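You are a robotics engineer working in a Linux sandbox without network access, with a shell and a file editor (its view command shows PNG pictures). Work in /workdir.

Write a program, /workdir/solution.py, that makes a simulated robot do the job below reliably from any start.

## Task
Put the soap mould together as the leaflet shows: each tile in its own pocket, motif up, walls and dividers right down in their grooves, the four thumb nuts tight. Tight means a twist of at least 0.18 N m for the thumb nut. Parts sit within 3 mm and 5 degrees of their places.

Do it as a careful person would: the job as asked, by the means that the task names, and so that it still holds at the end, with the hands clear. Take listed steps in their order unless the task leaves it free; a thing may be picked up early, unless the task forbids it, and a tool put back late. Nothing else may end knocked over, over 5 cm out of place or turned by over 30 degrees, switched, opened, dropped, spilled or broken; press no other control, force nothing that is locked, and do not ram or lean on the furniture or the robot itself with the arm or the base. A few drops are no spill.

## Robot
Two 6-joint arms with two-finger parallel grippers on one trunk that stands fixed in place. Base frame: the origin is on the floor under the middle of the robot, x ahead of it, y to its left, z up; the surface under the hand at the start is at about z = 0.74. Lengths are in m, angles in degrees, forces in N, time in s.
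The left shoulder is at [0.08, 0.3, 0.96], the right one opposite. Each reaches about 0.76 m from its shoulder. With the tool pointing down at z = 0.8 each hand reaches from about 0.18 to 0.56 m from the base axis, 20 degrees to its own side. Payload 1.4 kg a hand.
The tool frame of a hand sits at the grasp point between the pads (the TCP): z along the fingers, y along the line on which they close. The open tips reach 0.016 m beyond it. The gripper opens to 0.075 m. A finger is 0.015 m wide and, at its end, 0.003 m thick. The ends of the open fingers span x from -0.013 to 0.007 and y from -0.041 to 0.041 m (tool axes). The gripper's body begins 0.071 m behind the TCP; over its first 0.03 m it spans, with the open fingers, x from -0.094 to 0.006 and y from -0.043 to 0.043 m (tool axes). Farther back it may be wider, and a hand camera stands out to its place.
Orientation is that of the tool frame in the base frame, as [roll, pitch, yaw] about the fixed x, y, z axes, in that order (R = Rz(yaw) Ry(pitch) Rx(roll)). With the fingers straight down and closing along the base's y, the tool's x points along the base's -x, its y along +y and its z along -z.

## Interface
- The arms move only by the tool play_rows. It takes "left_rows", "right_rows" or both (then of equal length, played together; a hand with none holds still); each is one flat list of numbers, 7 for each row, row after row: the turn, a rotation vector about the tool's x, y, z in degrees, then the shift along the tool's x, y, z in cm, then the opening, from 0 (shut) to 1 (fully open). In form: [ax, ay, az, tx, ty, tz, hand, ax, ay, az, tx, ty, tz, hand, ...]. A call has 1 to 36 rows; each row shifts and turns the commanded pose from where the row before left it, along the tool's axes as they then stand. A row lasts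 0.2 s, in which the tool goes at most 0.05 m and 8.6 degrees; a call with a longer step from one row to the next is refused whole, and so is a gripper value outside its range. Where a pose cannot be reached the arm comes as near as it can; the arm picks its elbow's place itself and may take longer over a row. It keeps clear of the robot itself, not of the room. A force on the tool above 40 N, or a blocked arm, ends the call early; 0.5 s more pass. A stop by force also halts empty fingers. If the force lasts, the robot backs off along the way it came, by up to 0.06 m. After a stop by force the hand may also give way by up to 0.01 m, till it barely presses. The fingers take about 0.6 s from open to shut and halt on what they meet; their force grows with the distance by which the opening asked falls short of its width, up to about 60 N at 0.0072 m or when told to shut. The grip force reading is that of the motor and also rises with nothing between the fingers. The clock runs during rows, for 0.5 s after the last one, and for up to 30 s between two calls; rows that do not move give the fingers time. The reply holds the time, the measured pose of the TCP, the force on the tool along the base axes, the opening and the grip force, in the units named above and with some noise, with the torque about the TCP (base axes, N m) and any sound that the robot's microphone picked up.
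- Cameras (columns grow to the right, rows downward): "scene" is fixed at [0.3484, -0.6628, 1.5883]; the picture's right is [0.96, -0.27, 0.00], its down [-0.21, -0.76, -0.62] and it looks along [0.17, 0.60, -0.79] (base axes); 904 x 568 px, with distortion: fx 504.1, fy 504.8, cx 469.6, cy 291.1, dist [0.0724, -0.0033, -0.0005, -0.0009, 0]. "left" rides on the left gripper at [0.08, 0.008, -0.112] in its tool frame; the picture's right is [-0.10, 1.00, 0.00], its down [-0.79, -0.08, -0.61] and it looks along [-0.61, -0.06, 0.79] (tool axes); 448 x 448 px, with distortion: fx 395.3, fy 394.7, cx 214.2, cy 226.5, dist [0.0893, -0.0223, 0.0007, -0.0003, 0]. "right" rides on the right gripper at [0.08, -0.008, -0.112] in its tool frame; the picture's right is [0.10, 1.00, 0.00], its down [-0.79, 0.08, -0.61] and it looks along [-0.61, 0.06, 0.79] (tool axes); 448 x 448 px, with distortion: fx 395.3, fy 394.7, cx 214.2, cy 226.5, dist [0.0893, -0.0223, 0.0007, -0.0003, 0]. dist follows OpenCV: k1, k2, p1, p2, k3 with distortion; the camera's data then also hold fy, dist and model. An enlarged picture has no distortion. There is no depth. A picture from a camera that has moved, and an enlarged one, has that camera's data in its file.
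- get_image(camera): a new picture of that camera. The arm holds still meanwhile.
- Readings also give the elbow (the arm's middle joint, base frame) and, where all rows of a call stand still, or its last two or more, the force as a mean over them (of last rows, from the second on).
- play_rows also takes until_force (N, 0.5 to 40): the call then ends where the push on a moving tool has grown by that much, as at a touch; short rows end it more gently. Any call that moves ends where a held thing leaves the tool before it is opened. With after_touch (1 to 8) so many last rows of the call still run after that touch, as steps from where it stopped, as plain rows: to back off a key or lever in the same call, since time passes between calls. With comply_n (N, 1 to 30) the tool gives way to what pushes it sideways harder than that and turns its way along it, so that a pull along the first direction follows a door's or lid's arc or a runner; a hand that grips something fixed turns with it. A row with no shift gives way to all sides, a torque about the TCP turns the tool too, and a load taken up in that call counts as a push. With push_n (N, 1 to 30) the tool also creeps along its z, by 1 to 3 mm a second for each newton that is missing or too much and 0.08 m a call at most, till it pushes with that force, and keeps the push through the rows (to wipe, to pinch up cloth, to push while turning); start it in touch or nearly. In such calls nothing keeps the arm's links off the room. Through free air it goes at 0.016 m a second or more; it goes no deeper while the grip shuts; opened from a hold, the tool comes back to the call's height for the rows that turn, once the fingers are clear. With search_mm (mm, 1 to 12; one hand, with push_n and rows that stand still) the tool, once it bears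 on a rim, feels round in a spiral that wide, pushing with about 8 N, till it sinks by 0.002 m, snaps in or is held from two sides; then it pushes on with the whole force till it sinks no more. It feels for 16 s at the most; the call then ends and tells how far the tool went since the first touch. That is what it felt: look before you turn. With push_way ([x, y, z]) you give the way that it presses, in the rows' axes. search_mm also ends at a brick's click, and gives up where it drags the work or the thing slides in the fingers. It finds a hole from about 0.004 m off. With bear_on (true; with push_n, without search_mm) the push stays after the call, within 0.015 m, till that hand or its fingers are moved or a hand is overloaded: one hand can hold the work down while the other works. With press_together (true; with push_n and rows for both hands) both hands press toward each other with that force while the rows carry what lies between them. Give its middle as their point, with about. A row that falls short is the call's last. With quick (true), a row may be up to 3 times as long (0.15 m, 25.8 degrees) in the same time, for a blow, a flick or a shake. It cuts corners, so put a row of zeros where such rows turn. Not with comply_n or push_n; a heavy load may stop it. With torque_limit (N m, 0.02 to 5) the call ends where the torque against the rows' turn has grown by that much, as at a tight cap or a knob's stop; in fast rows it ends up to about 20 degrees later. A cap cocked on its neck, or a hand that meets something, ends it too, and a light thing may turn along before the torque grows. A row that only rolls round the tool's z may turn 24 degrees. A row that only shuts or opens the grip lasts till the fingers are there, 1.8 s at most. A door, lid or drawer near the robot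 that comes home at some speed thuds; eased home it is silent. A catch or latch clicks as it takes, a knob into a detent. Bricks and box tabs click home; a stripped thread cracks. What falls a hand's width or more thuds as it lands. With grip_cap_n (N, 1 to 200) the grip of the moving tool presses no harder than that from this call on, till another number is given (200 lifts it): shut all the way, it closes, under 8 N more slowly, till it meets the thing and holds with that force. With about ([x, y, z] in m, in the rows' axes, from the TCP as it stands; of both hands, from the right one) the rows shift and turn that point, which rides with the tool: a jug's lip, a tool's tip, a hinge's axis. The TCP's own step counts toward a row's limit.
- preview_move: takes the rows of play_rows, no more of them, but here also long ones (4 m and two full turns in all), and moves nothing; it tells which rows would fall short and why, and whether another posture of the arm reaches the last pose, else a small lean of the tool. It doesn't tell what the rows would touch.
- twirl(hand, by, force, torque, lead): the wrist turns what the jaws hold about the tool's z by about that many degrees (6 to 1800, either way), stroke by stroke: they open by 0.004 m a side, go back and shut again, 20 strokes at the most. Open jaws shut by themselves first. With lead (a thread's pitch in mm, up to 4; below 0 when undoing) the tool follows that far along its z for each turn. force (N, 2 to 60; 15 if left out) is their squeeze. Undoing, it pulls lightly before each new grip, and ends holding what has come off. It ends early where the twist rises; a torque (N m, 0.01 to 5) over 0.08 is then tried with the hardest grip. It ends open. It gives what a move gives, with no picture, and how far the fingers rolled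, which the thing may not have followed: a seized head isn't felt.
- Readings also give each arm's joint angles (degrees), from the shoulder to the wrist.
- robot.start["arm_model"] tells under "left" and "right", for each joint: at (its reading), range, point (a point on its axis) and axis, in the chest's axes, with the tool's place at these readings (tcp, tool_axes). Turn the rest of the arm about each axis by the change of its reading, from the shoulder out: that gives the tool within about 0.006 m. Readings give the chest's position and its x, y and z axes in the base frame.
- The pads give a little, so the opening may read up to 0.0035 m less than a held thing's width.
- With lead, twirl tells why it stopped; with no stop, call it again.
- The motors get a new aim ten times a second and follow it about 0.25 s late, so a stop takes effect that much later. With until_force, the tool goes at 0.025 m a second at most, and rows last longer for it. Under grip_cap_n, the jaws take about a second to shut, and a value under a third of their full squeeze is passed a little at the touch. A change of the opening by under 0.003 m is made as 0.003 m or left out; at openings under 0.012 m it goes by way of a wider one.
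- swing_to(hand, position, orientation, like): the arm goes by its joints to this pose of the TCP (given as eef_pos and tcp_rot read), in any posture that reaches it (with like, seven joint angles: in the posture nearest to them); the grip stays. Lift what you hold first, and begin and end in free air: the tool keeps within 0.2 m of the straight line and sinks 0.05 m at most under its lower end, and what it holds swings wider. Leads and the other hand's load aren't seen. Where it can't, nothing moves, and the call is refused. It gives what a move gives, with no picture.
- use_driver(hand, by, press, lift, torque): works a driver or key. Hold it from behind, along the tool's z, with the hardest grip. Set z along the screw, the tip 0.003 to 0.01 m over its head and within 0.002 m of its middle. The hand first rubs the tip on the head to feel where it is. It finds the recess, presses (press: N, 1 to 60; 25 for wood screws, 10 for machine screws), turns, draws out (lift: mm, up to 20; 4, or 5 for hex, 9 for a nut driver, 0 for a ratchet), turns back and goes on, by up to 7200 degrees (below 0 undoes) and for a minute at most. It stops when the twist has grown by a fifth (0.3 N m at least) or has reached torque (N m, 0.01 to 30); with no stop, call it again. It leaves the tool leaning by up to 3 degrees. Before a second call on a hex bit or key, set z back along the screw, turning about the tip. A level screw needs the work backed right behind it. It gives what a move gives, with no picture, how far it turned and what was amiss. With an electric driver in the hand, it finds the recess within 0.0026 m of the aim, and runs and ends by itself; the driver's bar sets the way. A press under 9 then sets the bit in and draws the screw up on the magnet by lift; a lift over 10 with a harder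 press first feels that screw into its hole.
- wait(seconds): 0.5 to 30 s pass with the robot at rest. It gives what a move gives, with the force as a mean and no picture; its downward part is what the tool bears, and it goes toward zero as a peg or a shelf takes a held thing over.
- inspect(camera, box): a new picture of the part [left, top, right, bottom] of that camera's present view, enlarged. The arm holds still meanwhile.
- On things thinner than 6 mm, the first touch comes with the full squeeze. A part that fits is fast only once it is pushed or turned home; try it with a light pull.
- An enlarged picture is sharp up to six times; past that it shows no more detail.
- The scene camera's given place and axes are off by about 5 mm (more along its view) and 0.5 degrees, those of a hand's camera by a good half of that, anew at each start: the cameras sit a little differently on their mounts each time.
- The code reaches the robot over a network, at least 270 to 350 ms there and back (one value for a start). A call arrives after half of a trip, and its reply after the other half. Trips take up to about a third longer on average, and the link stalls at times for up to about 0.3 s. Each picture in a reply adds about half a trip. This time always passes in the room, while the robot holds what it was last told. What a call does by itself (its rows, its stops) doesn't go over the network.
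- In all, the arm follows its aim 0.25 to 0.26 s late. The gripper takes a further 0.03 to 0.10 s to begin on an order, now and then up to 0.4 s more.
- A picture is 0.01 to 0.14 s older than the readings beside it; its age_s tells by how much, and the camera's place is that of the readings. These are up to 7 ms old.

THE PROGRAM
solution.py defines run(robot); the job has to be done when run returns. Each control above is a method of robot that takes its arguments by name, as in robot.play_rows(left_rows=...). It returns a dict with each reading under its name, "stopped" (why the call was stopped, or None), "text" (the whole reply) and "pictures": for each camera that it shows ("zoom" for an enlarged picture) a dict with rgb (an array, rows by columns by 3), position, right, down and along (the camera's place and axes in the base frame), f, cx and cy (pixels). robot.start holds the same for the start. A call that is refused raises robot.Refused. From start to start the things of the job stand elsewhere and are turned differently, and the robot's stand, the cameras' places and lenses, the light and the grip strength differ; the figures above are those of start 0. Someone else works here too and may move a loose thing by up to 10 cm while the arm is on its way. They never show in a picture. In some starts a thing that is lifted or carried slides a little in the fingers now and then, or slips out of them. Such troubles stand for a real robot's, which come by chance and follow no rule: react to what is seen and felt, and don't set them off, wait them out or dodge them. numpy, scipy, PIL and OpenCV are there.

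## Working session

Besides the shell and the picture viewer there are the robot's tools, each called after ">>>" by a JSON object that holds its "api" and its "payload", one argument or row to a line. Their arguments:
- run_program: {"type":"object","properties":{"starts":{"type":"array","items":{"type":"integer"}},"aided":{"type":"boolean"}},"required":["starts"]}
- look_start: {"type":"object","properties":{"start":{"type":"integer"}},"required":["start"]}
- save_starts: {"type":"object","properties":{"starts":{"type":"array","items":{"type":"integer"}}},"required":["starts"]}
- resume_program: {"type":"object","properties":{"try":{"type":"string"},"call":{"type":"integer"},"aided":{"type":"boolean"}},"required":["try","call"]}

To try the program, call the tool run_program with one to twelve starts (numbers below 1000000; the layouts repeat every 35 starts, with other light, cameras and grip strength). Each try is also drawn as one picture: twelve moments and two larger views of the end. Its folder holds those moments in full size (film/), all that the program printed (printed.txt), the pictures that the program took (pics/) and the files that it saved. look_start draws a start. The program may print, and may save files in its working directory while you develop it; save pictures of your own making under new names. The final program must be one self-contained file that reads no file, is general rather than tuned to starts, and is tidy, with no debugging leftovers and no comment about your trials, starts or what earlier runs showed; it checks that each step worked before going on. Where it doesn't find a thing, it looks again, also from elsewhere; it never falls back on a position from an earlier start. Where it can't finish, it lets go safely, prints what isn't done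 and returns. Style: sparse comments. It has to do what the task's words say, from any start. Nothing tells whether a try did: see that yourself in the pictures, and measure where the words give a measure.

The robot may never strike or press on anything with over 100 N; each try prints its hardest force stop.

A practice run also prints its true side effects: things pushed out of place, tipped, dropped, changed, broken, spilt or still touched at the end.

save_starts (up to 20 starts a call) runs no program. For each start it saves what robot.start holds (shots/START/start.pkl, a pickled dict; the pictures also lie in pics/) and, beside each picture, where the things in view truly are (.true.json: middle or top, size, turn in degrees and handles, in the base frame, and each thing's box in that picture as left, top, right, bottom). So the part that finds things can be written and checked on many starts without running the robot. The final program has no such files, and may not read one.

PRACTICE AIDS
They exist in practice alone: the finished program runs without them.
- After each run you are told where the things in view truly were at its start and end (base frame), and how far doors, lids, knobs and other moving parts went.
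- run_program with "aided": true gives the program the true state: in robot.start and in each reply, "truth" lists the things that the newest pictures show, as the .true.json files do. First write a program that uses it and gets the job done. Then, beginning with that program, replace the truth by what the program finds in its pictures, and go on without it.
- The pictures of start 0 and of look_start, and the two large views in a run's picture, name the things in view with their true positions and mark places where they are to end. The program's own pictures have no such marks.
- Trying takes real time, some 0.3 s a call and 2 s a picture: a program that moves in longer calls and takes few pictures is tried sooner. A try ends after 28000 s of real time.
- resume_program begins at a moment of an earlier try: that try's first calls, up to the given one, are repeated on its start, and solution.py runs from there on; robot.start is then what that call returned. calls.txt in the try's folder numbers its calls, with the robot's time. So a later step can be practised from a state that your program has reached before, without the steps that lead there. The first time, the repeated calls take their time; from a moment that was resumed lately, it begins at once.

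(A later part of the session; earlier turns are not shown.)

```bash
cd /workdir && cat src/50_find.py
```

```text
# ---------------------------------------------------------------- finding things anywhere on the table

# Logarithms of red and of blue over green.
WOOD, DARK_WOOD, WHITE = [(0.11, -0.22)], [(0.32, -0.3)], [(0, -0.02)]
COLOURS = {'base': WOOD, 'long wall': WOOD, 'end wall': WOOD, 'long divider': WHITE, 'cross divider': WHITE,
           'bar': DARK_WOOD, 'rack': DARK_WOOD, 'nut': [(0.24, -0.76)], 'stripe': [(0.75, 0)],
           'tile': [(0.21, 0.07), (0.2, 0.39), (-0.34, 0.25), (-0.74, 0.02), (0.03, -0.45), (0.37, -0.53)]}
CIRCLE = np.array([(np.cos(k), np.sin(k)) for k in np.arange(24) * np.pi / 12])
SLOT_PLAY = spread((3, 0.7, 0), (3, 0, 0))
HUES = {'pink': -15, 'orange': 29, 'yellow': 56, 'teal': 179, 'blue': 208, 'purple': 265}


def likeness(rgb, kind):
    """How well pixels match the colour of a kind of thing, paler or deeper as the light may make it."""
    tone, palest, match = np.log(rgb + np.float32(8)), np.interp(rgb.max(-1), (200, 255), (0.75, 0.45)), 0
    chroma = tone[..., ::2] - tone[..., 1:2]
    for wanted in np.array(COLOURS[kind], np.float32):
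        depth = np.clip(chroma @ wanted / (wanted @ wanted), palest, 1.5)
        miss = ((chroma - depth[..., None] * wanted) ** 2).sum(-1) / (0.2 if kind == 'nut' else 0.1) ** 2
        match = np.maximum(match, 1 / (1 + miss) ** 2)
    return np.where(rgb.min(-1) > 225, np.maximum(match, 0.4), match) * (rgb.max(-1) > 35)


def brass(view):
    """The middles of the patches that have the nuts' colour."""
    _, _, stats, middles = cv2.connectedComponentsWithStats((likeness(cv2.blur(view.rgb, (3, 3)), 'nut') > 0.3) * view.free)
    return middles[1:][stats[1:, 4] > 20]


class Face:
    """The outline of a part's face and points inside it, in the frame at its middle."""

    def __init__(self, kind, a, b):
        if kind == 'nut':
            self.outline = np.array([(a / 2 * np.cos(k), b / 2 * np.sin(k)) for k in np.arange(21) * np.pi / 10])
        else:
            ring = rectangle(a, b)
            self.outline = np.vstack([np.linspace(p, q, int(np.hypot(*np.subtract(p, q)) ** 0.5 * 30) + 2)[:-1]
                                      for p, q in zip(ring, ring[1:] + ring[:1])] + ring[:1])
        self.kind, self.inner = kind, self.outline[::2] * (0.94 if kind == 'base' else 0.65)

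    def rate(self, view, frames, blur=2.0):
        """How much of the outline and colour the picture shows at each of these frames, and the share of it that is in view."""
        placed = lambda points: points @ np.swapaxes(frames[:, :3, :2], 1, 2) + frames[:, None, :3, 3]
        edge, share = view.trace(placed(self.outline), blur)
        uv = view.project(placed(self.inner))
        seen = view.inside(uv)
        colour = (likeness(view.rgb[view.nearest(uv)], self.kind) * seen).sum(1) / np.maximum(seen.sum(1), 1)
        return np.array([edge * colour, share]) * (((view.camera.world - frames)[:, :3, 3] * frames[:, :3, 2]).sum(1) > 0)


class Rest(Face):
    """A way in which a part can lie level, by the turn that takes it there and its height over the table."""

    def __init__(self, kind, angles=(0, 0, 0), height=0.0):
        R, size = turn(np.array(angles) * DEG), SHAPES[kind].size
        self.size = abs(R) @ size
        self.top = TABLE + height + self.size[2]
        self.T = pose(R, -UP * self.size[2] / 2 - R[:, 2] * size[2] / 2)
        super().__init__(kind, *self.size[:2])

    def guesses(self, view):
        """Frames of the top face that would explain something in the picture."""
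        if self.kind == 'nut':
            spots = (view.on_plane(brass(view), self.top - 0.002)[:, None] + grid(*[(-0.004, 0.004)] * 2, step=0.002)).reshape(-1, 2) @ (1, 1j)
            ways = 1 + 0 * spots
        else:
            ends = view.on_plane(np.vstack([view.lines, view.lines[:, ::-1]]), self.top) @ (1, 1j)
            length, rows = abs(ends[:, 1] - ends[:, 0]), []
            for (a, b), across in ((self.size[:2], 1), (self.size[1::-1], 1j)):
                k = (length > 0.2 * a) & (length < a + 0.008) & (a > 0.03)
                along = (ends[k, 1] - ends[k, 0]) / length[k]
                rows += [(ends[k, 0] + along * complex(a, side * b) / 2, along * across) for side in (1, -1)]
            spots, ways = np.concatenate(rows, 1)
        k = (spots.real > 0.17) & (np.hypot(spots.real - 0.06, abs(spots.imag) - 0.3) < 0.88)
        level = lambda z, height: np.c_[z.real, z.imag, height + 0 * z.real]
        return frames_of(level(ways[k], 0), level(1j * ways[k], 0), level(spots[k], self.top))


def frames_of(x, y, origins):
    frames = np.tile(np.eye(4), (len(x), 1, 1))
    frames[:, :3] = np.stack([x, y, np.cross(x, y), origins], -1)
    return frames


def likeliest(found, count):
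    """The best of these rated poses that are not much alike; at most three along one line."""
    best, ends = [], np.array([(0.07, 0, 0.02, 1), (-0.07, 0, 0.02, 1)]).T
    for value, T in found:
        if value < 0.08 or len(best) == count:
            break
        offsets = [(inverse(other) @ T @ ends)[:3] - UP[:, None] * 0.02 for other in best]
        in_line = [abs(off[0].mean()) for off in offsets if abs(off[1:]).max() < 0.008 and abs(off[0].mean()) < 0.1]
        if len(in_line) < 3 and min(in_line, default=1) > 0.008:
            best.append(T)
    return best


def rating(views, face, frames, blur=2.0):
    value, share = sum((face.rate(view, frames, blur) for view in views), np.zeros((2, len(frames))))
    return value / (share + 0.7)


def candidates(views, rests, count):
    """The likeliest poses of a thing that lies level."""
    found = []
    for rest in rests:
        frames = [np.zeros((0, 4, 4))]
        for view in views:
            guesses = rest.guesses(view)
            value, share = rest.rate(view, guesses)
            frames.append(guesses[np.argsort(-value / (share + 0.3))[:60]])
        frames = np.vstack(frames)
        found += zip(rating(views, rest, frames), frames @ rest.T)
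    return likeliest(sorted(found, key=lambda option: -option[0]), count)


def room_at(points, things):
    return np.min([box_distance(apply(inverse(t.world), points), t.shape.boxes) for t in [DECK, *things]], 0)


def edges_in_space(views, kind, known):
    """The ends of straight edges that border on a kind's colour in two views and belong to nothing known; the clearest first."""
    fans, edges, longest = [], [np.zeros((0, 2, 3))], SHAPES[kind].size[0]
    for view in views:
        middle, way = view.lines.mean(1), view.lines[:, 1] - view.lines[:, 0]
        beside = view.nearest(np.array([middle + side * unit(way)[:, ::-1] * (3, -3) for side in (1, -1)]))
        lines = view.lines[(likeness(view.rgb[beside], kind).max(0) > 0.25) & (np.hypot(*way.T) > 0.3 * longest * view.f[0] / 0.5)]
        fans.append((view.camera.world[:3, 3], view.rays(lines)))
    for (eye, rays), (other_eye, other_rays) in itertools.permutations(fans, 2):
        normals = np.cross(other_rays[:, 0], other_rays[:, 1])
        ends = eye + rays[:, None] * (normals @ (other_eye - eye) / (rays @ normals.T + 1e-12)).swapaxes(1, 2)[..., None]
        sides = (np.cross(other_rays, (ends.mean(2) - other_eye)[:, :, None]) * normals[:, None]).sum(-1)
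        length = np.linalg.norm(ends[:, :, 1] - ends[:, :, 0], axis=-1)
        good = (sides[..., 0] > 0) & (sides[..., 1] < 0) & (length > 0.3 * longest) & (length < longest + 0.008)
        edges.append(ends[good & (abs(ends[..., 2] - TABLE - 0.065) < 0.068).all(-1)])
    edges = np.vstack(edges)
    chains = np.linspace(edges[:, 0], edges[:, 1], 9, axis=1)
    value, share = np.sum([view.trace(chains, 2.0) for view in views], 0)
    order = np.argsort(-value / (share + 0.7) * np.linalg.norm(edges[:, 1] - edges[:, 0], axis=1) ** 0.5)
    order = order[np.sort(np.unique(np.round(edges[order].reshape(-1, 6) / 0.006), axis=0, return_index=True)[1])][:1500]
    return edges[order[room_at(chains[order, ::4].reshape(-1, 3), known).reshape(-1, 3).max(1) > 0.003]]


def tilted_candidates(views, kind, known, count):
    """The likeliest poses of a part that may lean on other things, found by swinging its broad face about each edge."""
    size, rolls, found = SHAPES[kind].size, np.arange(0, 360, 6) * DEG, []
    wide = 1 + int(size[2] > size[1])
    face, into = Face(kind, size[0], size[wide]), shift(z=-size[3 - wide] / 2) @ pose(turn((np.pi / 2 * (wide - 1), 0, 0))) @ shift(z=-size[2] / 2)
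    for ends in edges_in_space(views, kind, known)[:60]:
        along = unit(ends[1] - ends[0])
        level = unit(np.cross(UP, along))
        across = np.outer(np.cos(rolls), level) + np.outer(np.sin(rolls), np.cross(along, level))
        frames = np.vstack([frames_of(along + 0 * across, side * across, middle + across * size[wide] / 2) for side in (1, -1)
                            for middle in (ends[0] + along * size[0] / 2, ends[1] - along * size[0] / 2)])
        frames = frames[(frames[:, 2, 2] > -0.2) & (frames[:, 2, 3] > TABLE)]
        found += sorted(zip(rating(views, face, frames, 4.0), frames @ into), key=lambda option: -option[0])[:4]
    found.sort(key=lambda option: -option[0])
    poses = likeliest((option for option in found if not any(overlap(Thing(kind, option[1]), t, 0.3) for t in known)), count)
    return [T if T[2, 2] > 0 else flipped(Thing(kind, T), 0) for T in poses]


def near_table(outline, points):
    return np.full(len(points), True) if outline is None else overhang(outline, (0, 0), points[:, :2] @ (1, 1j), 0) <= 0.13


def brass_spots(views, known, outline, count):
    """Poses on the table or on other things at which the nuts' colour stands out most in the views."""
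    spots = np.vstack([np.c_[view.on_plane(middles, z + 0.011), np.full(len(middles), z)]
                       for view in views for middles in [brass(view)] for z in TABLE + np.arange(0, 0.085, 0.004)])
    spots = spots[((spots[:, 2] == TABLE) | (room_at(spots - UP * 0.003, known) < 0)) & (room_at(spots + UP * 0.01, known) > 0.006)]
    spots = spots[near_table(outline, spots)]
    for nut in [t for t in known if t.kind == 'nut']:
        spots = spots[np.linalg.norm(spots[:, :2] - nut.world[:2, 3], axis=1) > 0.015]
    ball, best = np.vstack([np.eye(3), -np.eye(3)]) * 0.005 + UP * 0.011, []
    found = [(value - halo(views, spot + UP * 0.011, known), spot) for spot in spots if (value := shade(views, spot + ball, 'nut', known)) > 0.2]
    for value, spot in sorted(found, key=lambda option: -option[0]):
        if value > 0.15 and len(best) < count and all(gap(T, shift(*spot))[0] > 0.02 for T in best):
            best.append(shift(*spot))
    return best


def sliding(thing, mm, degrees):
    """A prior for a thing that may have slid and turned; one that lies on others, or a nut on its rims, may also have tilted."""
    loose = 0.0 if lay_flat(thing) else 0.6
    tilt = loose * degrees or 3 * (thing.kind == 'nut' and 0.3 < thing.world[2, 2] < 0.9)
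    s = spread((mm, mm, loose * mm), (tilt, tilt, degrees))
    return (np.kron(np.eye(2), thing.world[:3, :3].T) * s)[:, s > 0]


def grounded(thing):
    F = stance(thing)[0]
    return F[2, 3] < TABLE + 0.003 and F[2, 2] > 0.997


def lay_flat(thing):
    """Puts a thing that is all but on the table right on it, and tells whether it is."""
    F = stance(thing)[0]
    if grounded(thing):
        thing.T = flat(*F[:2, 3], TABLE, yaw_of(F)) @ inverse(F) @ thing.T
    return grounded(thing)


def inner_points(thing):
    middle = thing.shape.hull[0].mean(1)
    return apply(thing.world, middle + (PART_POINTS[thing.kind][:, :3] - middle) * np.maximum(1 - 0.008 / thing.shape.size, 0))


def overlap(a, b, share=0.06):
    return gap(a.world, b.world)[0] < 0.3 and (box_distance(apply(inverse(b.world), inner_points(a)), b.shape.boxes) < 0.001).mean() > share


def possible(thing, others):
    """Whether a thing could lie like that: on the table or on another, but neither in it nor right over its like."""
    if any(overlap(thing, t) or t.kind == thing.kind and abs(planar(t.world)[0] - planar(thing.world)[0]) < 0.015 for t in others):
        return False
    return grounded(thing) or clearance(raised(thing.world, -0.005), PART_POINTS[thing.kind], others, table=False) < 0


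def surface(thing):
    """A ring of points on whichever face is uppermost."""
    W, size = thing.world, thing.shape.size
    if thing.kind == 'nut' and not upright(thing):
        return apply(W, NUT_HEAD + 0.007 * CIRCLE @ np.eye(2, 3))
    axis = abs(W[2, :3]).argmax()
    ring = np.roll(np.c_[np.full(24, 0.5 * np.sign(W[2, axis])), 0.35 * CIRCLE], axis, 1)
    return apply(W, ring * size + UP * size[2] / 2) + UP * 0.0005


def showing(view, points, things):
    uv = view.project(points)
    return uv[view.inside(uv) & in_sight(view.camera.world[:3, 3], points, [*things, *view.screens])]


def colours_at(views, points, things):
    pixels = [view.rgb[view.nearest(showing(view, points, things))] for view in views]
    return np.vstack([np.zeros((0, 3))] + pixels)


def shade(views, points, kind, things=()):
    """How well the points match a kind's colour where the views show them."""
    return np.r_[0, likeness(colours_at(views, points, things), kind)].mean()


def halo(views, middle, things):
    """How much of the nuts' colour the views show round this point, beyond the size of a nut."""
    rgb = [colours_at([view], middle + 0.019 * CIRCLE @ view.camera.world[:3, :2].T, ()) for view in views if len(showing(view, middle[None], things))]
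    return np.r_[0, likeness(np.vstack([np.zeros((0, 3))] + rgb), 'nut')].mean()


def tint(views, tile, things):
    """The votes of a tile's pixels for each of the hues. The sides count too, since glare may wash out the top."""
    half, rgb = tile.shape.size / 2, [np.zeros((0, 3))]
    for axis, side in itertools.product(range(3), (1, -1)):
        face = grid(*[(side * (h + 0.0005),) * 2 if a == axis else (0.005 - h, h - 0.005) for a, h in enumerate(half)], step=0.007)
        face = apply(tile.world, face + UP * half[2])
        facing = [view for view in views if unit(view.camera.world[:3, 3] - face[0]) @ tile.world[:3, axis] * side > 0.25]
        rgb.append(colours_at(facing, face, things))
    rgb = np.vstack(rgb)
    chroma = rgb @ np.exp(2j * np.pi / 3 * np.arange(3))
    weight = abs(chroma) * np.where(rgb.max(1) < 245, 1, 0.03) * (1 - likeness(rgb, 'base'))
    return weight @ np.exp(-0.5 * (wrap(np.angle(chroma)[:, None] - np.radians(list(HUES.values()))) / (14 * DEG)) ** 2)


def best_views(views, thing, count=4):
    points = surface(thing)
    worth = [len(showing(v, points, [])) * v.f[0] / np.linalg.norm(v.camera.world[:3, 3] - points.mean(0)) for v in views]
    return [views[i] for i in np.argsort(worth)[::-1][:count] if worth[i] > 0]


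def coloured(views, thing, others):
    """Whether the views show a thing's colour on it; only by that does a tile differ from an empty pocket."""
    own, wood = (shade(best_views(views, thing), surface(thing), kind, others) for kind in (thing.kind, 'base'))
    return own > 0.25 and (grounded(thing) or own > {'tile': wood + 0.1, 'nut': 0.4}.get(thing.kind, 0))


def examine(views, thing, prior, others, riders=(), closely=True):
    """Fits a thing to the views that show it best, each of which may be a little off, and tells how well they bear it out."""
    views = best_views(views, thing)
    cameras = {view.camera: view.doubt for view in views}
    play = {t: SLOT_PLAY for t in riders if closely and thing.kind == 'rack'}
    fit = Fit(views, [thing, *riders], {thing: prior, **cameras, **play}, others, spacing=4)
    fit.search([thing, *cameras] if len(views) == 1 else [thing], count=800)
    for node in [*cameras, *play] if closely else ():
        fit.search([node], count=300)
    support, points = fit.refine((4.0, 3.0, 2.0, 1.5)).support()
    for camera in cameras:
        camera.T = fit.start[camera]
    return support * points / (points + 3)


def shift_along(views, thing, others):
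    """Moves a long part along itself to where its ends and notches match best."""
    start, steps, scores = thing.T, np.arange(-5, 5)[:, None], {}
    for middle in np.arange(-100, 101, 10) if thing.shape.size[0] > 0.15 > thing.shape.size[1] else ():
        thing.T = start @ shift(middle * MM)
        edges = [Edges(view, [thing], others, 4) for view in views]
        values = sum(e.locate({thing: np.eye(6, 1) * MM}).score(steps, 2.0) for e in edges if len(e.owner)) + 0 * steps[:, 0]
        scores.update(zip(middle + steps[:, 0], values))
    best = max(scores, key=lambda d: scores[d] * (1.08 if abs(d) < 5 else 1), default=0)
    thing.T = start @ shift(best * MM * (abs(best) >= 5))
    return abs(best) >= 5


def flipped(thing, axis):
    return thing.T @ about(UP * thing.shape.size[2] / 2, np.eye(3)[axis] * np.pi)


def orient(views, thing, prior, others, axis):
    """Like examine, but also tries the thing the other way round."""
    options = []
    for T in (thing.T, flipped(thing, axis)):
        thing.T = T
        value = examine(views, thing, prior, others)
        stripe = apply(thing.world, grid((-0.04, 0.04), (-0.098, -0.096), (0.0201, 0.0201), step=0.004))
        options.append((value + (shade(views, stripe, 'stripe', others) if thing.kind == 'base' else 0), value, thing.T))
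    _, value, thing.T = max(options, key=lambda option: option[0])
    return value


def markings(view, part, others):
    """How much a view speaks for the grooves and slots that a part should show as it lies."""
    fit, half = Fit([view], [part], {}, others, spacing=2).refine(()), part.shape.size / 2
    for e in fit.edges:
        e.weight = e.weight * ((abs(e.local - UP * half[2]) < half - 0.0005).sum(1) > 1)
    support, points = fit.support()
    return (support - 0.35) * points


def turn_round(view, part, others):
    """Turns a fallen wall or divider round if a view of its broad face shows that it lies the other way; tells whether it does."""
    before = part.T
    if part.fallen and part.shape.size[2] > 0.03 and abs(unit(view.camera.world[:3, 3] - part.world[:3, 3]) @ part.world[:3, 1]) > 0.5:
        value = markings(view, part, others)
        part.T = flipped(part, 2 if 'wall' in part.kind and upright(part) else 0)
        if markings(view, part, others) < value + 3.5:
            part.T = before
    return part.T is not before


def tumble(views, nut, others, closely=False):
    """Like examine, but tries a nut in all the ways in which it can lie, and distrusts one amid its own colour."""
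    F, options = stance(nut)[0], []
    for incline, yaw in [(0, 0), (180, 0), *itertools.product((50, 90), range(0, 360, 30))]:
        nut.T = F @ flat(0, 0, 0, yaw * DEG) @ nut_rest(incline * DEG)
        options.append((examine(views, nut, sliding(nut, 2.5, 8 if incline % 180 else 1), others, closely=closely), nut.T))
    value, nut.T = max(options, key=lambda option: option[0])
    return value - halo(best_views(views, nut), apply(nut.world, NUT_HEAD), others)


def find_base(views, base, riders, known):
    """Moves the base to its likeliest place, and tells how well the views bear that out."""
    before, poses, options = base.T, candidates(views, [Rest('base')], 6), []
    if riders:
        walls = candidates(views, [Rest('long wall', height=PLATE * MM)], 4)
        poses += [before] + [T @ shift(y=side * STUDS[0][1] * MM, z=-PLATE * MM) for T in walls for side in (1, -1)]
    for T in poses:
        base.T = T @ flat(0, 0, 0, np.pi * (T[:3, 0] @ before[:3, 0] < 0))
        options.append((examine(views, base, on_table(3, 2), known, riders, False), base.T))
    value, base.T = max(options, key=lambda option: option[0], default=(0, before))
    if riders:
        return examine(views, base, on_table(1.5, 1), known, riders)
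    return orient(views, base, on_table(1.5, 1), known, 2) if value > 0.4 else 0


def find_rack(views, rack, dividers, known, missing):
    """Finds the rack with these dividers in it, of which so many may be missing; gives what it found."""
    def trial(T, order, slots, closely):
        rack.T = T
        riders = [Thing(t.kind, shift(y=y, z=0.006), parent=rack) for t, y in zip(order, slots)]
        return examine(views, rack, on_table((6, 2), 1.5), known, riders, closely), rack.T, slots, zip(order, riders)

    top, edges = Rest('rack'), [Rest(kind, height=0.006) for kind in ('cross divider', 'long divider')]
    places = [shift(y=y, z=0.006) for y in RACK_SLOTS]
    poses = candidates(views, [top], 12) + [T @ inverse(place) for T in candidates(views, edges, 40) for place in places]
    poses = np.array([T for T in poses if not any(overlap(Thing('rack', T), t) for t in [DECK, *known])]).reshape(-1, 4, 4)
    worth = rating(views, top, poses @ inverse(top.T)) * (3 - len(dividers) / 2)
    worth += sum(rating(views, edges[0], poses @ place @ inverse(edges[0].T)) for place in places) * bool(dividers)
    poses = likeliest(sorted(zip(worth, poses), key=lambda option: -option[0]), 14)
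    fillings = [slots for count in range(len(dividers) + 1)[-1 - missing:] for slots in itertools.combinations(RACK_SLOTS, count)]
    options = [trial(T, dividers, slots, False) for T in poses for slots in fillings]
    if not options:
        return []
    _, T, slots, _ = max(options, key=lambda option: option[0])
    orders = {tuple(t.kind for t in order): order for order in itertools.permutations(dividers, len(slots))}
    value, rack.T, _, riders = max((trial(T, order, slots, True) for order in orders.values()), key=lambda option: option[0])
    found, riders = [rack] if value > 0.65 - 0.07 * missing else [], dict(riders)
    for divider, rider in riders.items() if found else ():
        if not missing:
            divider.T = rider.world
        if not missing or find_at(views, divider, rider.world, SLOT_PLAY, known + [rack] + [t for t in riders.values() if t is not rider]):
            found.append(divider)
    return found


def find_at(views, part, T, prior, known):
    """Moves a part to about this pose if the views show it there, and tells whether they do."""
    trial = Thing(part.kind, T)
    value = examine(views, trial, prior, known)
    found = bool(value > 0.64 and coloured(views, trial, known) and possible(trial, known))
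    part.T = trial.T if found else part.T
    return found


def detect(views, wanted, known, outline, fallen):
    """Moves the wanted things to where the views show them, and gives those that they do show."""
    found, before = [], {t: t.T for t in wanted}
    for kind in dict.fromkeys(t.kind for t in wanted):
        group, options, rolled = [t for t in wanted if t.kind == kind], [], fallen and kind == 'nut'
        if rolled:
            poses = brass_spots(views, known + found, outline, len(group) + 2)
        else:
            poses = candidates(views, [Rest(kind, (angle, 0, 0)) for angle in (0, 90)[:1 + fallen]], len(group) * (3 + 2 * fallen) + 3)
            poses += tilted_candidates(views, kind, known + found, 3 * len(group) + 3) if fallen else []
        for T in poses:
            trial = Thing(kind, T)
            if rolled or near_table(outline, T[None, :3, 3])[0] and not any(overlap(trial, t, 0.3) for t in known + found):
                prior = sliding(trial, 3 + fallen, 2 + fallen)
                value = tumble(views, trial, known + found) if rolled else examine(views, trial, prior, known + found, closely=False)
                if coloured(views, trial, known + found):
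                    options.append((value + 0.05 * grounded(trial), trial))
        for value, trial in sorted(options, key=lambda option: -option[0]):
            if value > 0.5 - 0.14 * rolled and group and possible(trial, known + found):
                found.append(min(group, key=lambda t: gap(t.T, trial.T)[0]))
                group.remove(found[-1])
                found[-1].T = trial.T
    for thing in list(found):
        others, prior = [t for t in known + found if t is not thing], sliding(thing, 1.5, 1)
        shift_along(best_views(views, thing), thing, others)
        axis = 2 if 'wall' in thing.kind else 0 if fallen and 'divider' in thing.kind else None
        value = examine(views, thing, prior, others) if axis is None else orient(views, thing, prior, others, axis)
        lay_flat(thing)
        if value < (0.56 - 0.13 * fallen if thing.kind == 'nut' else 0.66) or not possible(thing, others):
            found.remove(thing)
            thing.T = before[thing]
        elif 'wall' in thing.kind and not upright(thing) and thing.T[:3, 0] @ before[thing][:3, 0] < 0:
            thing.T = flipped(thing, 1)
    return found
```

```bash
cd /workdir && cat src/60_job.py
```

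```text
# ---------------------------------------------------------------- what is known of the table, and how the hands look at it

def bump(point, width):
    return np.exp(-0.5 * ((CELLS[:, :2] - point[:2]) ** 2).sum(1) / width ** 2)


def resting(outwards):
    return np.array([-outwards, 10, 94, 76, 90, -2 * max(outwards - 40, 0)]) * DEG


class Lookout:
    def __init__(self, robot):
        self.rig = Rig(robot)
        self.steps = leaflet()
        self.slots = sum(self.steps, [])
        self.base, self.rack = Thing('base', np.eye(4)), Thing('rack', np.eye(4))
        self.parts = [Thing(slot.kind, np.eye(4), slot.name) for slot in self.slots]
        self.things = []
        self.alarm = self.outline = self.rack_home = self.arranged = None

    def around(self, *but):
        return [t for t in self.things if t not in but]

    def riders(self, thing):
        return [t for t in self.parts if t.parent is thing]

    def loose(self):
        return [t for t in self.parts if t in self.things and t.parent in (None, self.rack)]

    def lost(self):
        return [t for t in (self.base, self.rack, *self.parts) if t not in self.things and t.parent is None]

    def due(self):
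        return next((left for step in self.steps if (left := [slot for slot in step if not slot.done])), [])

    def lose(self, thing):
        for part in [thing] + self.riders(thing) * (thing is self.rack):
            part.attach(None)
            self.things = self.around(part, *self.riders(part) * (part is self.base))
        self.alarm = thing.world[:3, 3]

    def obstacles(self, arm):
        return self.around(arm.held) + self.rig.other(arm).body()

    def swing(self, arm, T, opening=None):
        goal = arm.solve(T) if np.ndim(T) == 2 else T
        if arm.ease(goal) < -6 * DEG:
            raise Trouble(f'the {arm.name} arm cannot reach there')
        if opening is not None and not arm.held:
            arm.asked = opening
        things = self.obstacles(arm)
        way = low_road(arm, goal, things, self.outline) if arm.held and arm.held.kind == 'nut' else []
        way += route(arm, way[-1] if way else arm.q, goal, things) or [goal]
        self.rig.follow({arm: self.rig.rows_through(arm, way, 0.028 if arm.held else 0.04)})
        arm.fix = np.eye(4)
        arm.take(arm.read)

    def park(self, arm, outwards=40):
        if abs(arm.q - resting(outwards)).max() > 5 * DEG:
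            self.swing(arm, resting(outwards))

    def use(self, arm):
        self.park(self.rig.other(arm))

    def find_mount(self, arm):
        """Finds how the camera sits on the hand from the open fingers in its picture."""
        self.rig.grip({arm: WIDEST})
        fingers = Thing('fingers', np.eye(4), parent=arm.tool)
        fit = Fit([View(self.rig.picture(arm.name), arm.camera)], [fingers], {arm.camera: spread(3, 0.25)}, spacing=3)
        if fit.search(count=6000).search(count=300).refine().support()[0] < 0.55:
            fit.undo()

    def spot_base(self):
        """Finds the base in the scene camera's picture, moving the arms if they hide it."""
        rig, best = self.rig, (0, None)
        wide = View(rig.robot.start['pictures']['scene'], rig.scene)
        uv = wide.project(grid((0.3, 0.8), (-0.25, 0.25), (TABLE, TABLE), step=0.5))
        half = min(max(np.ptp(uv, axis=0) / wide.size), 1) * wide.size / 2
        middle = np.clip(uv.mean(0), half, wide.size - half)
        arm, points = rig.arms[int(rig.scene.T[1, 3] < 0)], grid((0.32, 0.68), (-0.17, 0.17), (TABLE, TABLE), step=0.04)
        seen = lambda q: in_sight(rig.scene.T[:3, 3], points, arm.limbs(q) + hand_things(arm.truly(q), WIDEST)).mean()
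        self.use(arm)
        for outwards in sorted((40, 60, 80, 15, -10, -40), key=lambda a: abs(a - 40) / 400 - seen(resting(a))):
            self.park(arm, outwards)
            picture = rig.picture('scene', np.r_[middle - half, middle + half])
            view = View(picture, Node(camera_pose(picture)), rig.left.body() + rig.right.body(), spread((3, 3, 12), 0.3))
            value = find_base([view], self.base, [], []) * len(showing(view, surface(self.base), [])) / 24
            best = max(best, (value, self.base.T), key=lambda option: option[0])
            if value > 0.75:
                break
        if best[0] < 0.4:
            raise Trouble('the base is nowhere to be seen')
        self.base.T, self.things = best[1], [self.base]

    def calibrate(self, arm):
        """Learns where the hand truly is from pictures of the base, and gives those pictures."""
        self.use(arm)
        arm.forget()
        postures = overlooks(arm, apply(self.base.world, grid((-0.04, 0.04), (-0.04, 0.04), (0.02, 0.02), step=0.02)), (0.22, 0.44))[:150]
        views = []
        for _ in range(min(16, len(postures))):
            if len(views) < 2:
                worth = 0.1 * RNG.random(len(postures)) - (arm.truly(postures) @ arm.camera.T)[:, 2, 2]
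            else:
                worth = np.linalg.slogdet(arm.camera_doubt(postures))[1] - 0.3 * abs(postures - arm.q).max(1)
            self.swing(arm, postures[worth.argmax()], WIDEST)
            postures = np.delete(postures, worth.argmax(), 0)
            view = self.rig.look(arm).frozen()
            fit = Fit([view], [self.base], {view.camera: np.linalg.cholesky(arm.camera_doubt(arm.q))})
            support, points = fit.search(count=20000 if len(views) < 3 else 4000).search(count=300).refine().support()
            if support > 0.68 and points > 60:
                arm.learn(view.camera.T, fit.error(view.camera))
                views.append(view)
            if len(views) == 6:
                break
        if len(views) < 4:
            raise Trouble(f'the {arm.name} camera does not make out the base')
        return views

    def prepare(self):
        for arm in self.rig.arms:
            self.find_mount(arm)
        self.spot_base()
        for arm in self.rig.arms:
            views = self.calibrate(arm)
        orient(views, self.base, on_table(0.3, 0.1), [], 2)
        # A shift that both arms seem to have is mostly the scene camera's error about the base.
        common = lambda: np.mean([apply(arm.links[0], arm.foot) - arm.foot for arm in self.rig.arms], 0)[:2]
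        move = shift(*-0.9 * common())
        self.base.T = move @ self.base.T
        for arm in self.rig.arms:
            arm.fit_flaws(move)
        DECK.T = shift(*common(), TABLE)
        self.search()
        self.outline, self.rack_home = border(self.things), self.rack.T if self.rack in self.things else None

    def scan(self, wanted, count):
        """Pictures from the free hands of the cells that are most wanted; lowers the want for those seen."""
        pool, rows = [], []
        for arm in [arm for arm in self.rig.arms if not arm.held]:
            weight = wanted * np.clip(0.6 + 5 * arm.side * CELLS[:, 1], 0.01, 1)
            postures = overlooks(arm, RNG.choice(CELLS, 500, p=weight / weight.sum()), (0.25, 0.5))[:400]
            pool += [(arm, q, C[:3, 3]) for q, C in zip(postures, arm.truly(postures) @ arm.camera.T)]
            rows.append(coverage(arm.truly(postures) @ arm.camera.T))
        seen, eyes, chosen, views = np.vstack(rows), np.array([eye for *_, eye in pool]), [], []
        for _ in range(count if pool else 0):
            best = (seen @ wanted).argmax()
            chosen.append(pool[best])
            wanted *= 1 - 0.7 * seen[best]
            seen[np.linalg.norm(eyes - eyes[best], axis=1) < 0.06] *= 0.5
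        for arm, q, _ in sorted(chosen, key=lambda c: (c[0].side, c[1][0])):
            self.use(arm)
            self.swing(arm, q, WIDEST)
            views.append(self.rig.look(arm).frozen())
        return views

    def review(self, views):
        """Gives up the things that these views should show and do not; tells whether there were any."""
        count = len(self.things)
        for thing in [t for t in self.things if t.parent is None]:
            others = self.around(thing, *self.riders(thing))
            clear = [v for v in views if len(showing(v, surface(thing), others)) >= 18 and gap(v.camera.world, thing.world)[0] < 0.62]
            if clear and thing in self.things:
                before = thing.T
                value = examine(clear, thing, sliding(thing, 3, 2), others, self.riders(thing))
                if value < {'base': 0.44, 'rack': 0.5, 'nut': 0.56}.get(thing.kind, 0.62):
                    thing.T = before
                    if value < 0.4 or thing.kind != 'nut' or shade(clear, surface(thing), 'nut', others) < 0.25:
                        self.lose(thing)
        return len(self.things) < count

    def identify(self, tile, views):
        """Shares out the colours that are not yet in the mould among the tiles, by what each has shown so far."""
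        tile.tint = tile.tint + tint(views, tile, self.things)
        tiles = [t for t in self.parts if t.kind == 'tile' and t.parent is not self.base]
        votes = [dict(zip(HUES, np.log(np.full(len(HUES), 30) + t.tint * (t in self.things)))) for t in tiles]
        orders = itertools.permutations(t.name for t in tiles)
        for t, name in zip(tiles, max(orders, key=lambda order: sum(vote[name] for vote, name in zip(votes, order)))):
            t.name = name

    def recognise(self, views, fallen, least):
        """Looks for the lost things in these views; gives the places of those that fewer than the least number show."""
        base, rack, doubtful = self.base, self.rack, []
        dividers = lambda: [t for t in self.lost() if 'divider' in t.kind]
        if base in self.lost() and find_base(views, base, self.riders(base), self.things) > (0.5 if self.riders(base) else 0.68):
            self.things += [base] + self.riders(base)
        if rack in self.lost():
            self.things += find_rack(views, rack, dividers(), self.things, int(fallen))
        for y in RACK_SLOTS if fallen and rack in self.things else ():
            for part in dividers():
                self.things += [part] * find_at(views, part, rack.world @ shift(y=y, z=0.006), 1.5 * SLOT_PLAY, self.things)
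        for slot in [slot for slot in self.due() if fallen and not slot.part and base in self.things]:
            for part in [t for t in self.lost() if t.name == slot.name][:1]:
                self.things += [part] * find_at(views, part, base.world @ slot.poses[0], spread((1, 1, 3), 0.7), self.things)
        wanted = [t for t in self.lost() if t not in (base, rack, *dividers() * (least > 1 and rack in self.lost()))]
        for thing in detect(views, wanted, self.things, self.outline, fallen):
            if sum(len(showing(v, surface(thing), self.things)) >= 8 for v in views) < least:
                doubtful.append(thing.world[:3, 3])
            else:
                self.things.append(thing)
                thing.fallen = fallen
                if thing.kind == 'tile':
                    thing.tint = 0
                    self.identify(thing, views)
        for part in self.loose():
            if 'divider' in part.kind and part.world[2, 2] > 0.98 and rack in self.things and gap(part.world, rack.world)[0] < 0.06:
                part.attach(rack)
        return doubtful

    def search(self):
        """Looks over the table, first round the spot where something happened, till everything is found."""
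        spot, views = self.alarm, []
        wanted = np.ones(len(CELLS)) if spot is None else bump(spot, 0.08)
        for turn_, count in enumerate((12, 3, 3, 4, 4) if spot is None else (3, 3, 4, 6, 6)):
            views = (views + self.scan(wanted, count))[-20:]
            doubtful = self.recognise(views, spot is not None or turn_ > 2, 2 if turn_ < 3 else 1)
            if spot is not None and self.review(views[-count:]):
                doubtful = self.recognise(views, True, 2 if turn_ < 3 else 1)
            self.alarm = None
            if not self.lost():
                return
            near_deck = bump(np.array([0.26, 0]), 0.13) * any(t.kind == 'nut' for t in self.lost())
            wanted = wanted / wanted.max() * (1 + 4 * near_deck) + sum(bump(point, 0.05) for point in doubtful)
            wanted += 0 if spot is None else 0.5 * bump(self.lost()[0].world[:3, 3], 0.12 + 0.1 * turn_)

    def close_views(self, part, count=3):
        """Enlarged pictures of a small part from different sides."""
        points, others, pool, views = surface(part), self.around(part), [], []
        for arm in self.rig.arms:
            postures = overlooks(arm, points, (0.22, 0.42))[:150]
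            pool += [(arm, q, C[:3, 3]) for q, C in zip(postures, arm.truly(postures) @ arm.camera.T)]
        ways = np.array([eye - points.mean(0) for *_, eye in pool]).reshape(-1, 3)
        worth = [in_sight(eye, points - UP * 0.008, others).mean() for *_, eye in pool] - 2 * np.linalg.norm(ways, axis=1) - 0.7 * unit(ways)[:, 2]
        for _ in range(count if pool else 0):
            i = worth.argmax()
            arm, q, _ = pool[i]
            worth += 0.2 * np.array([a is arm for a, *_ in pool]) - 0.5 * np.exp(-4 * ((unit(ways) - unit(ways[i])) ** 2).sum(1))
            self.use(arm)
            self.swing(arm, q, WIDEST)
            whole = self.rig.look(arm)
            half = min(whole.f[0] * 0.07 / np.linalg.norm(ways[i]), 200)
            middle = np.clip(whole.project(points.mean(0)), half, whole.size - half)
            views.append(self.rig.look(arm, np.r_[middle - half, middle + half]).frozen())
        return views

    def scrutinise(self, nut):
        """Finds out which way up a nut has fallen."""
        nut.fallen = False
        if tumble(self.close_views(nut), nut, self.around(nut), True) < 0.42:
            self.lose(nut)
            raise Trouble('the nut is not where it seemed to be')

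    def sight(self, arm, thing, reach=5):
        """Fits a thing and its neighbours to a new picture from this hand."""
        F, size = stance(thing)
        near = [t for t in self.things if t.parent is None]
        near = [t for t, room in zip(near, gaps(size, np.array([planar(F)[0]]), planar(F)[1], near)) if room < 0.07]
        main = thing.chain()[-1]
        priors = {t: sliding(t, reach, 0.6 * reach) if t is main else sliding(t, 3, 1.5) for t in near}
        priors.update({t: SLOT_PLAY for t in self.riders(self.rack) if self.rack in near})
        priors[arm.tool] = spread(1.5, 0.3)
        view = self.rig.look(arm)
        fit = Fit([view], near + [r for t in near for r in self.riders(t)], priors, self.things)
        fit.search([main, arm.tool], [main] + self.riders(main))
        for t in priors:
            if t not in (main, arm.tool):
                fit.search([t], [t] + self.riders(t), 500)
        fit.refine()
        if reach > 2 and thing is main and shift_along([view], thing, self.things):
            return self.sight(arm, thing, 2)
        support, points = fit.support(thing, *self.riders(thing) * (thing is self.base))
        gone = [t for t in near if fit.support(t, *self.riders(t))[0] < 0.25 and len(showing(view, surface(t), self.around(t))) > 15
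                and shade([view], surface(t), t.kind, self.around(t)) < 0.15]
        glaring = 'divider' in thing.kind and shade([view], surface(thing), thing.kind, self.around(thing)) > 0.35
        gone += [thing] * int(support < (0.3 if glaring else 0.45 if thing.kind == 'nut' else 0.55) or points < 12)
        if gone:
            fit.undo()
            for t in gone:
                self.lose(t)
            raise Trouble(f'the {gone[-1].name} is not where it was')
        arm.keep_fix()
        if thing.kind == 'tile':
            self.identify(thing, [view])
        elif turn_round(view, thing, self.things):
            raise Trouble(f'the {thing.name} lies the other way round')

    def observe(self, arm, goal, part):
        """Brings this hand's camera to where it sees the ends of the part go into their places."""
        length, _, height = part.shape.size
        entry = ENTRY[part.kind]
        points = apply(goal, grid((-length / 2, length / 2), (0, 0), (max(entry, height) + 0.002, entry + height), step=length / 6))
        postures, ways = viewpoints(arm, points.mean(0), (max(0.2, 0.06 + 0.85 * length), 0.55), (15, 62), 7000)
        cameras = arm.truly(postures) @ arm.camera.T
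        facing = abs(ways @ goal[:3, 1]) if part.kind != 'nut' else np.hypot(*ways.T[:2])
        worth = facing - 0.8 * np.linalg.norm(cameras[:, :3, 3] - points.mean(0), axis=1) - 0.05 * abs(postures - arm.q).max(1)
        worth[arm.truly(postures)[:, 0, 3] > 0.62] = -np.inf
        things, cloud, best = self.obstacles(arm), hand_points(WIDEST), (-np.inf, None)
        hand = self.rig.other(arm).body()
        things += [Thing(t.kind, raised(t.world, rise)) for rise in (0.03, -entry - 0.012) for t in hand]
        for i in np.argsort(-worth[:900]):
            if worth[i] <= best[0]:
                break
            X = apply(inverse(cameras[i]), points)
            uv = X[:, :2] / X[:, 2:]
            seen = (abs(uv[:, 0]) < 0.5) & (uv[:, 1] > -0.54) & (uv[:, 1] < 0.1) & in_sight(cameras[i, :3, 3], points, hand)
            value = worth[i] + 2 * (seen.mean() - 1)
            if value > best[0] and clearance(arm.truly(postures[i]), cloud, things, 0.03) >= 0.025:
                if all(apart(arm.limbs(q)[1:], things[-len(hand):] + hand) > 0.03 for q in np.linspace(postures[i], arm.q, 4)[:3]):
                    best = value, postures[i]
        if best[1] is not None:
            self.swing(arm, best[1], WIDEST)
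        return best[1] is not None

    def watch(self, arms, part, doubt, mould=True):
        """Fits a part in the hand or just let go, and the mould under it, to new pictures from these hands, and gives those."""
        views = [self.rig.look(arm) for arm in arms]
        mould = [self.base] + [t for t in self.riders(self.base) if t is not part] if mould else []
        held, size = part.parent is arms[0].tool, part.shape.size
        tilts = np.minimum(0.004 / np.maximum(size[1::-1], 0.02) / DEG, 5) * (1 if size[2] < size[1] else (0.05, 1.5))
        for k in (doubt, 3, 2):
            before = part.T
            if k == 2 and not shift_along(views, part, self.things):
                break
            astray = k > 1 and bool(mould)
            tools = [arm.tool for arm in arms if mould or arm is not arms[0]]
            priors = {t: on_table(0.35 * doubt, 0.1 * doubt) for t in mould if t.kind != 'tile'}
            priors.update({tool: spread(10, 0.6) if astray else spread(1.5 * doubt, 0.3 * doubt) for tool in tools})
            priors.update({self.base: on_table(3 * k, 1.2 * k)} if mould else {})
            priors[part] = pinched(part, k * k + k) if held else spread((1, 1, 3), (*tilts, 0.5))
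            fit = Fit(views, [part] + mould, priors, self.things, spacing=4)
            if mould:
                fit.search([self.base] + tools * (not astray), mould, 4000)
            for tool in tools * astray:
                fit.search([tool], mould, 20000).search([tool], mould, 300)
            fit.search([part] + tools * (not mould), [part], 3000).refine()
            support, points = fit.support(part)
            part_seen = support >= (0.33 if part.kind == 'nut' else 0.48) or points < 15
            mould_seen = not mould or all(support >= 0.47 or points < 60 for support, points in (fit.support(*mould, view=v) for v in views))
            if part_seen and mould_seen:
                for arm in arms:
                    arm.keep_fix()
                if held and part.kind == 'tile':
                    self.identify(part, views)
                return views
            fit.undo()
            part.T = before
        missing = part if mould_seen else self.base
        if missing is self.base or not held:
            self.lose(missing)
        raise Trouble(f'the {missing.name} is not where it should be')


def pinched(part, k):
    """A prior for a part that may have slid and turned between the pads."""
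    return np.kron(np.eye(2), part.T[:3, :3].T) * spread((2 * k, 0.3, 1.3 * k), (0.2, 2 * k, 0.2))
```

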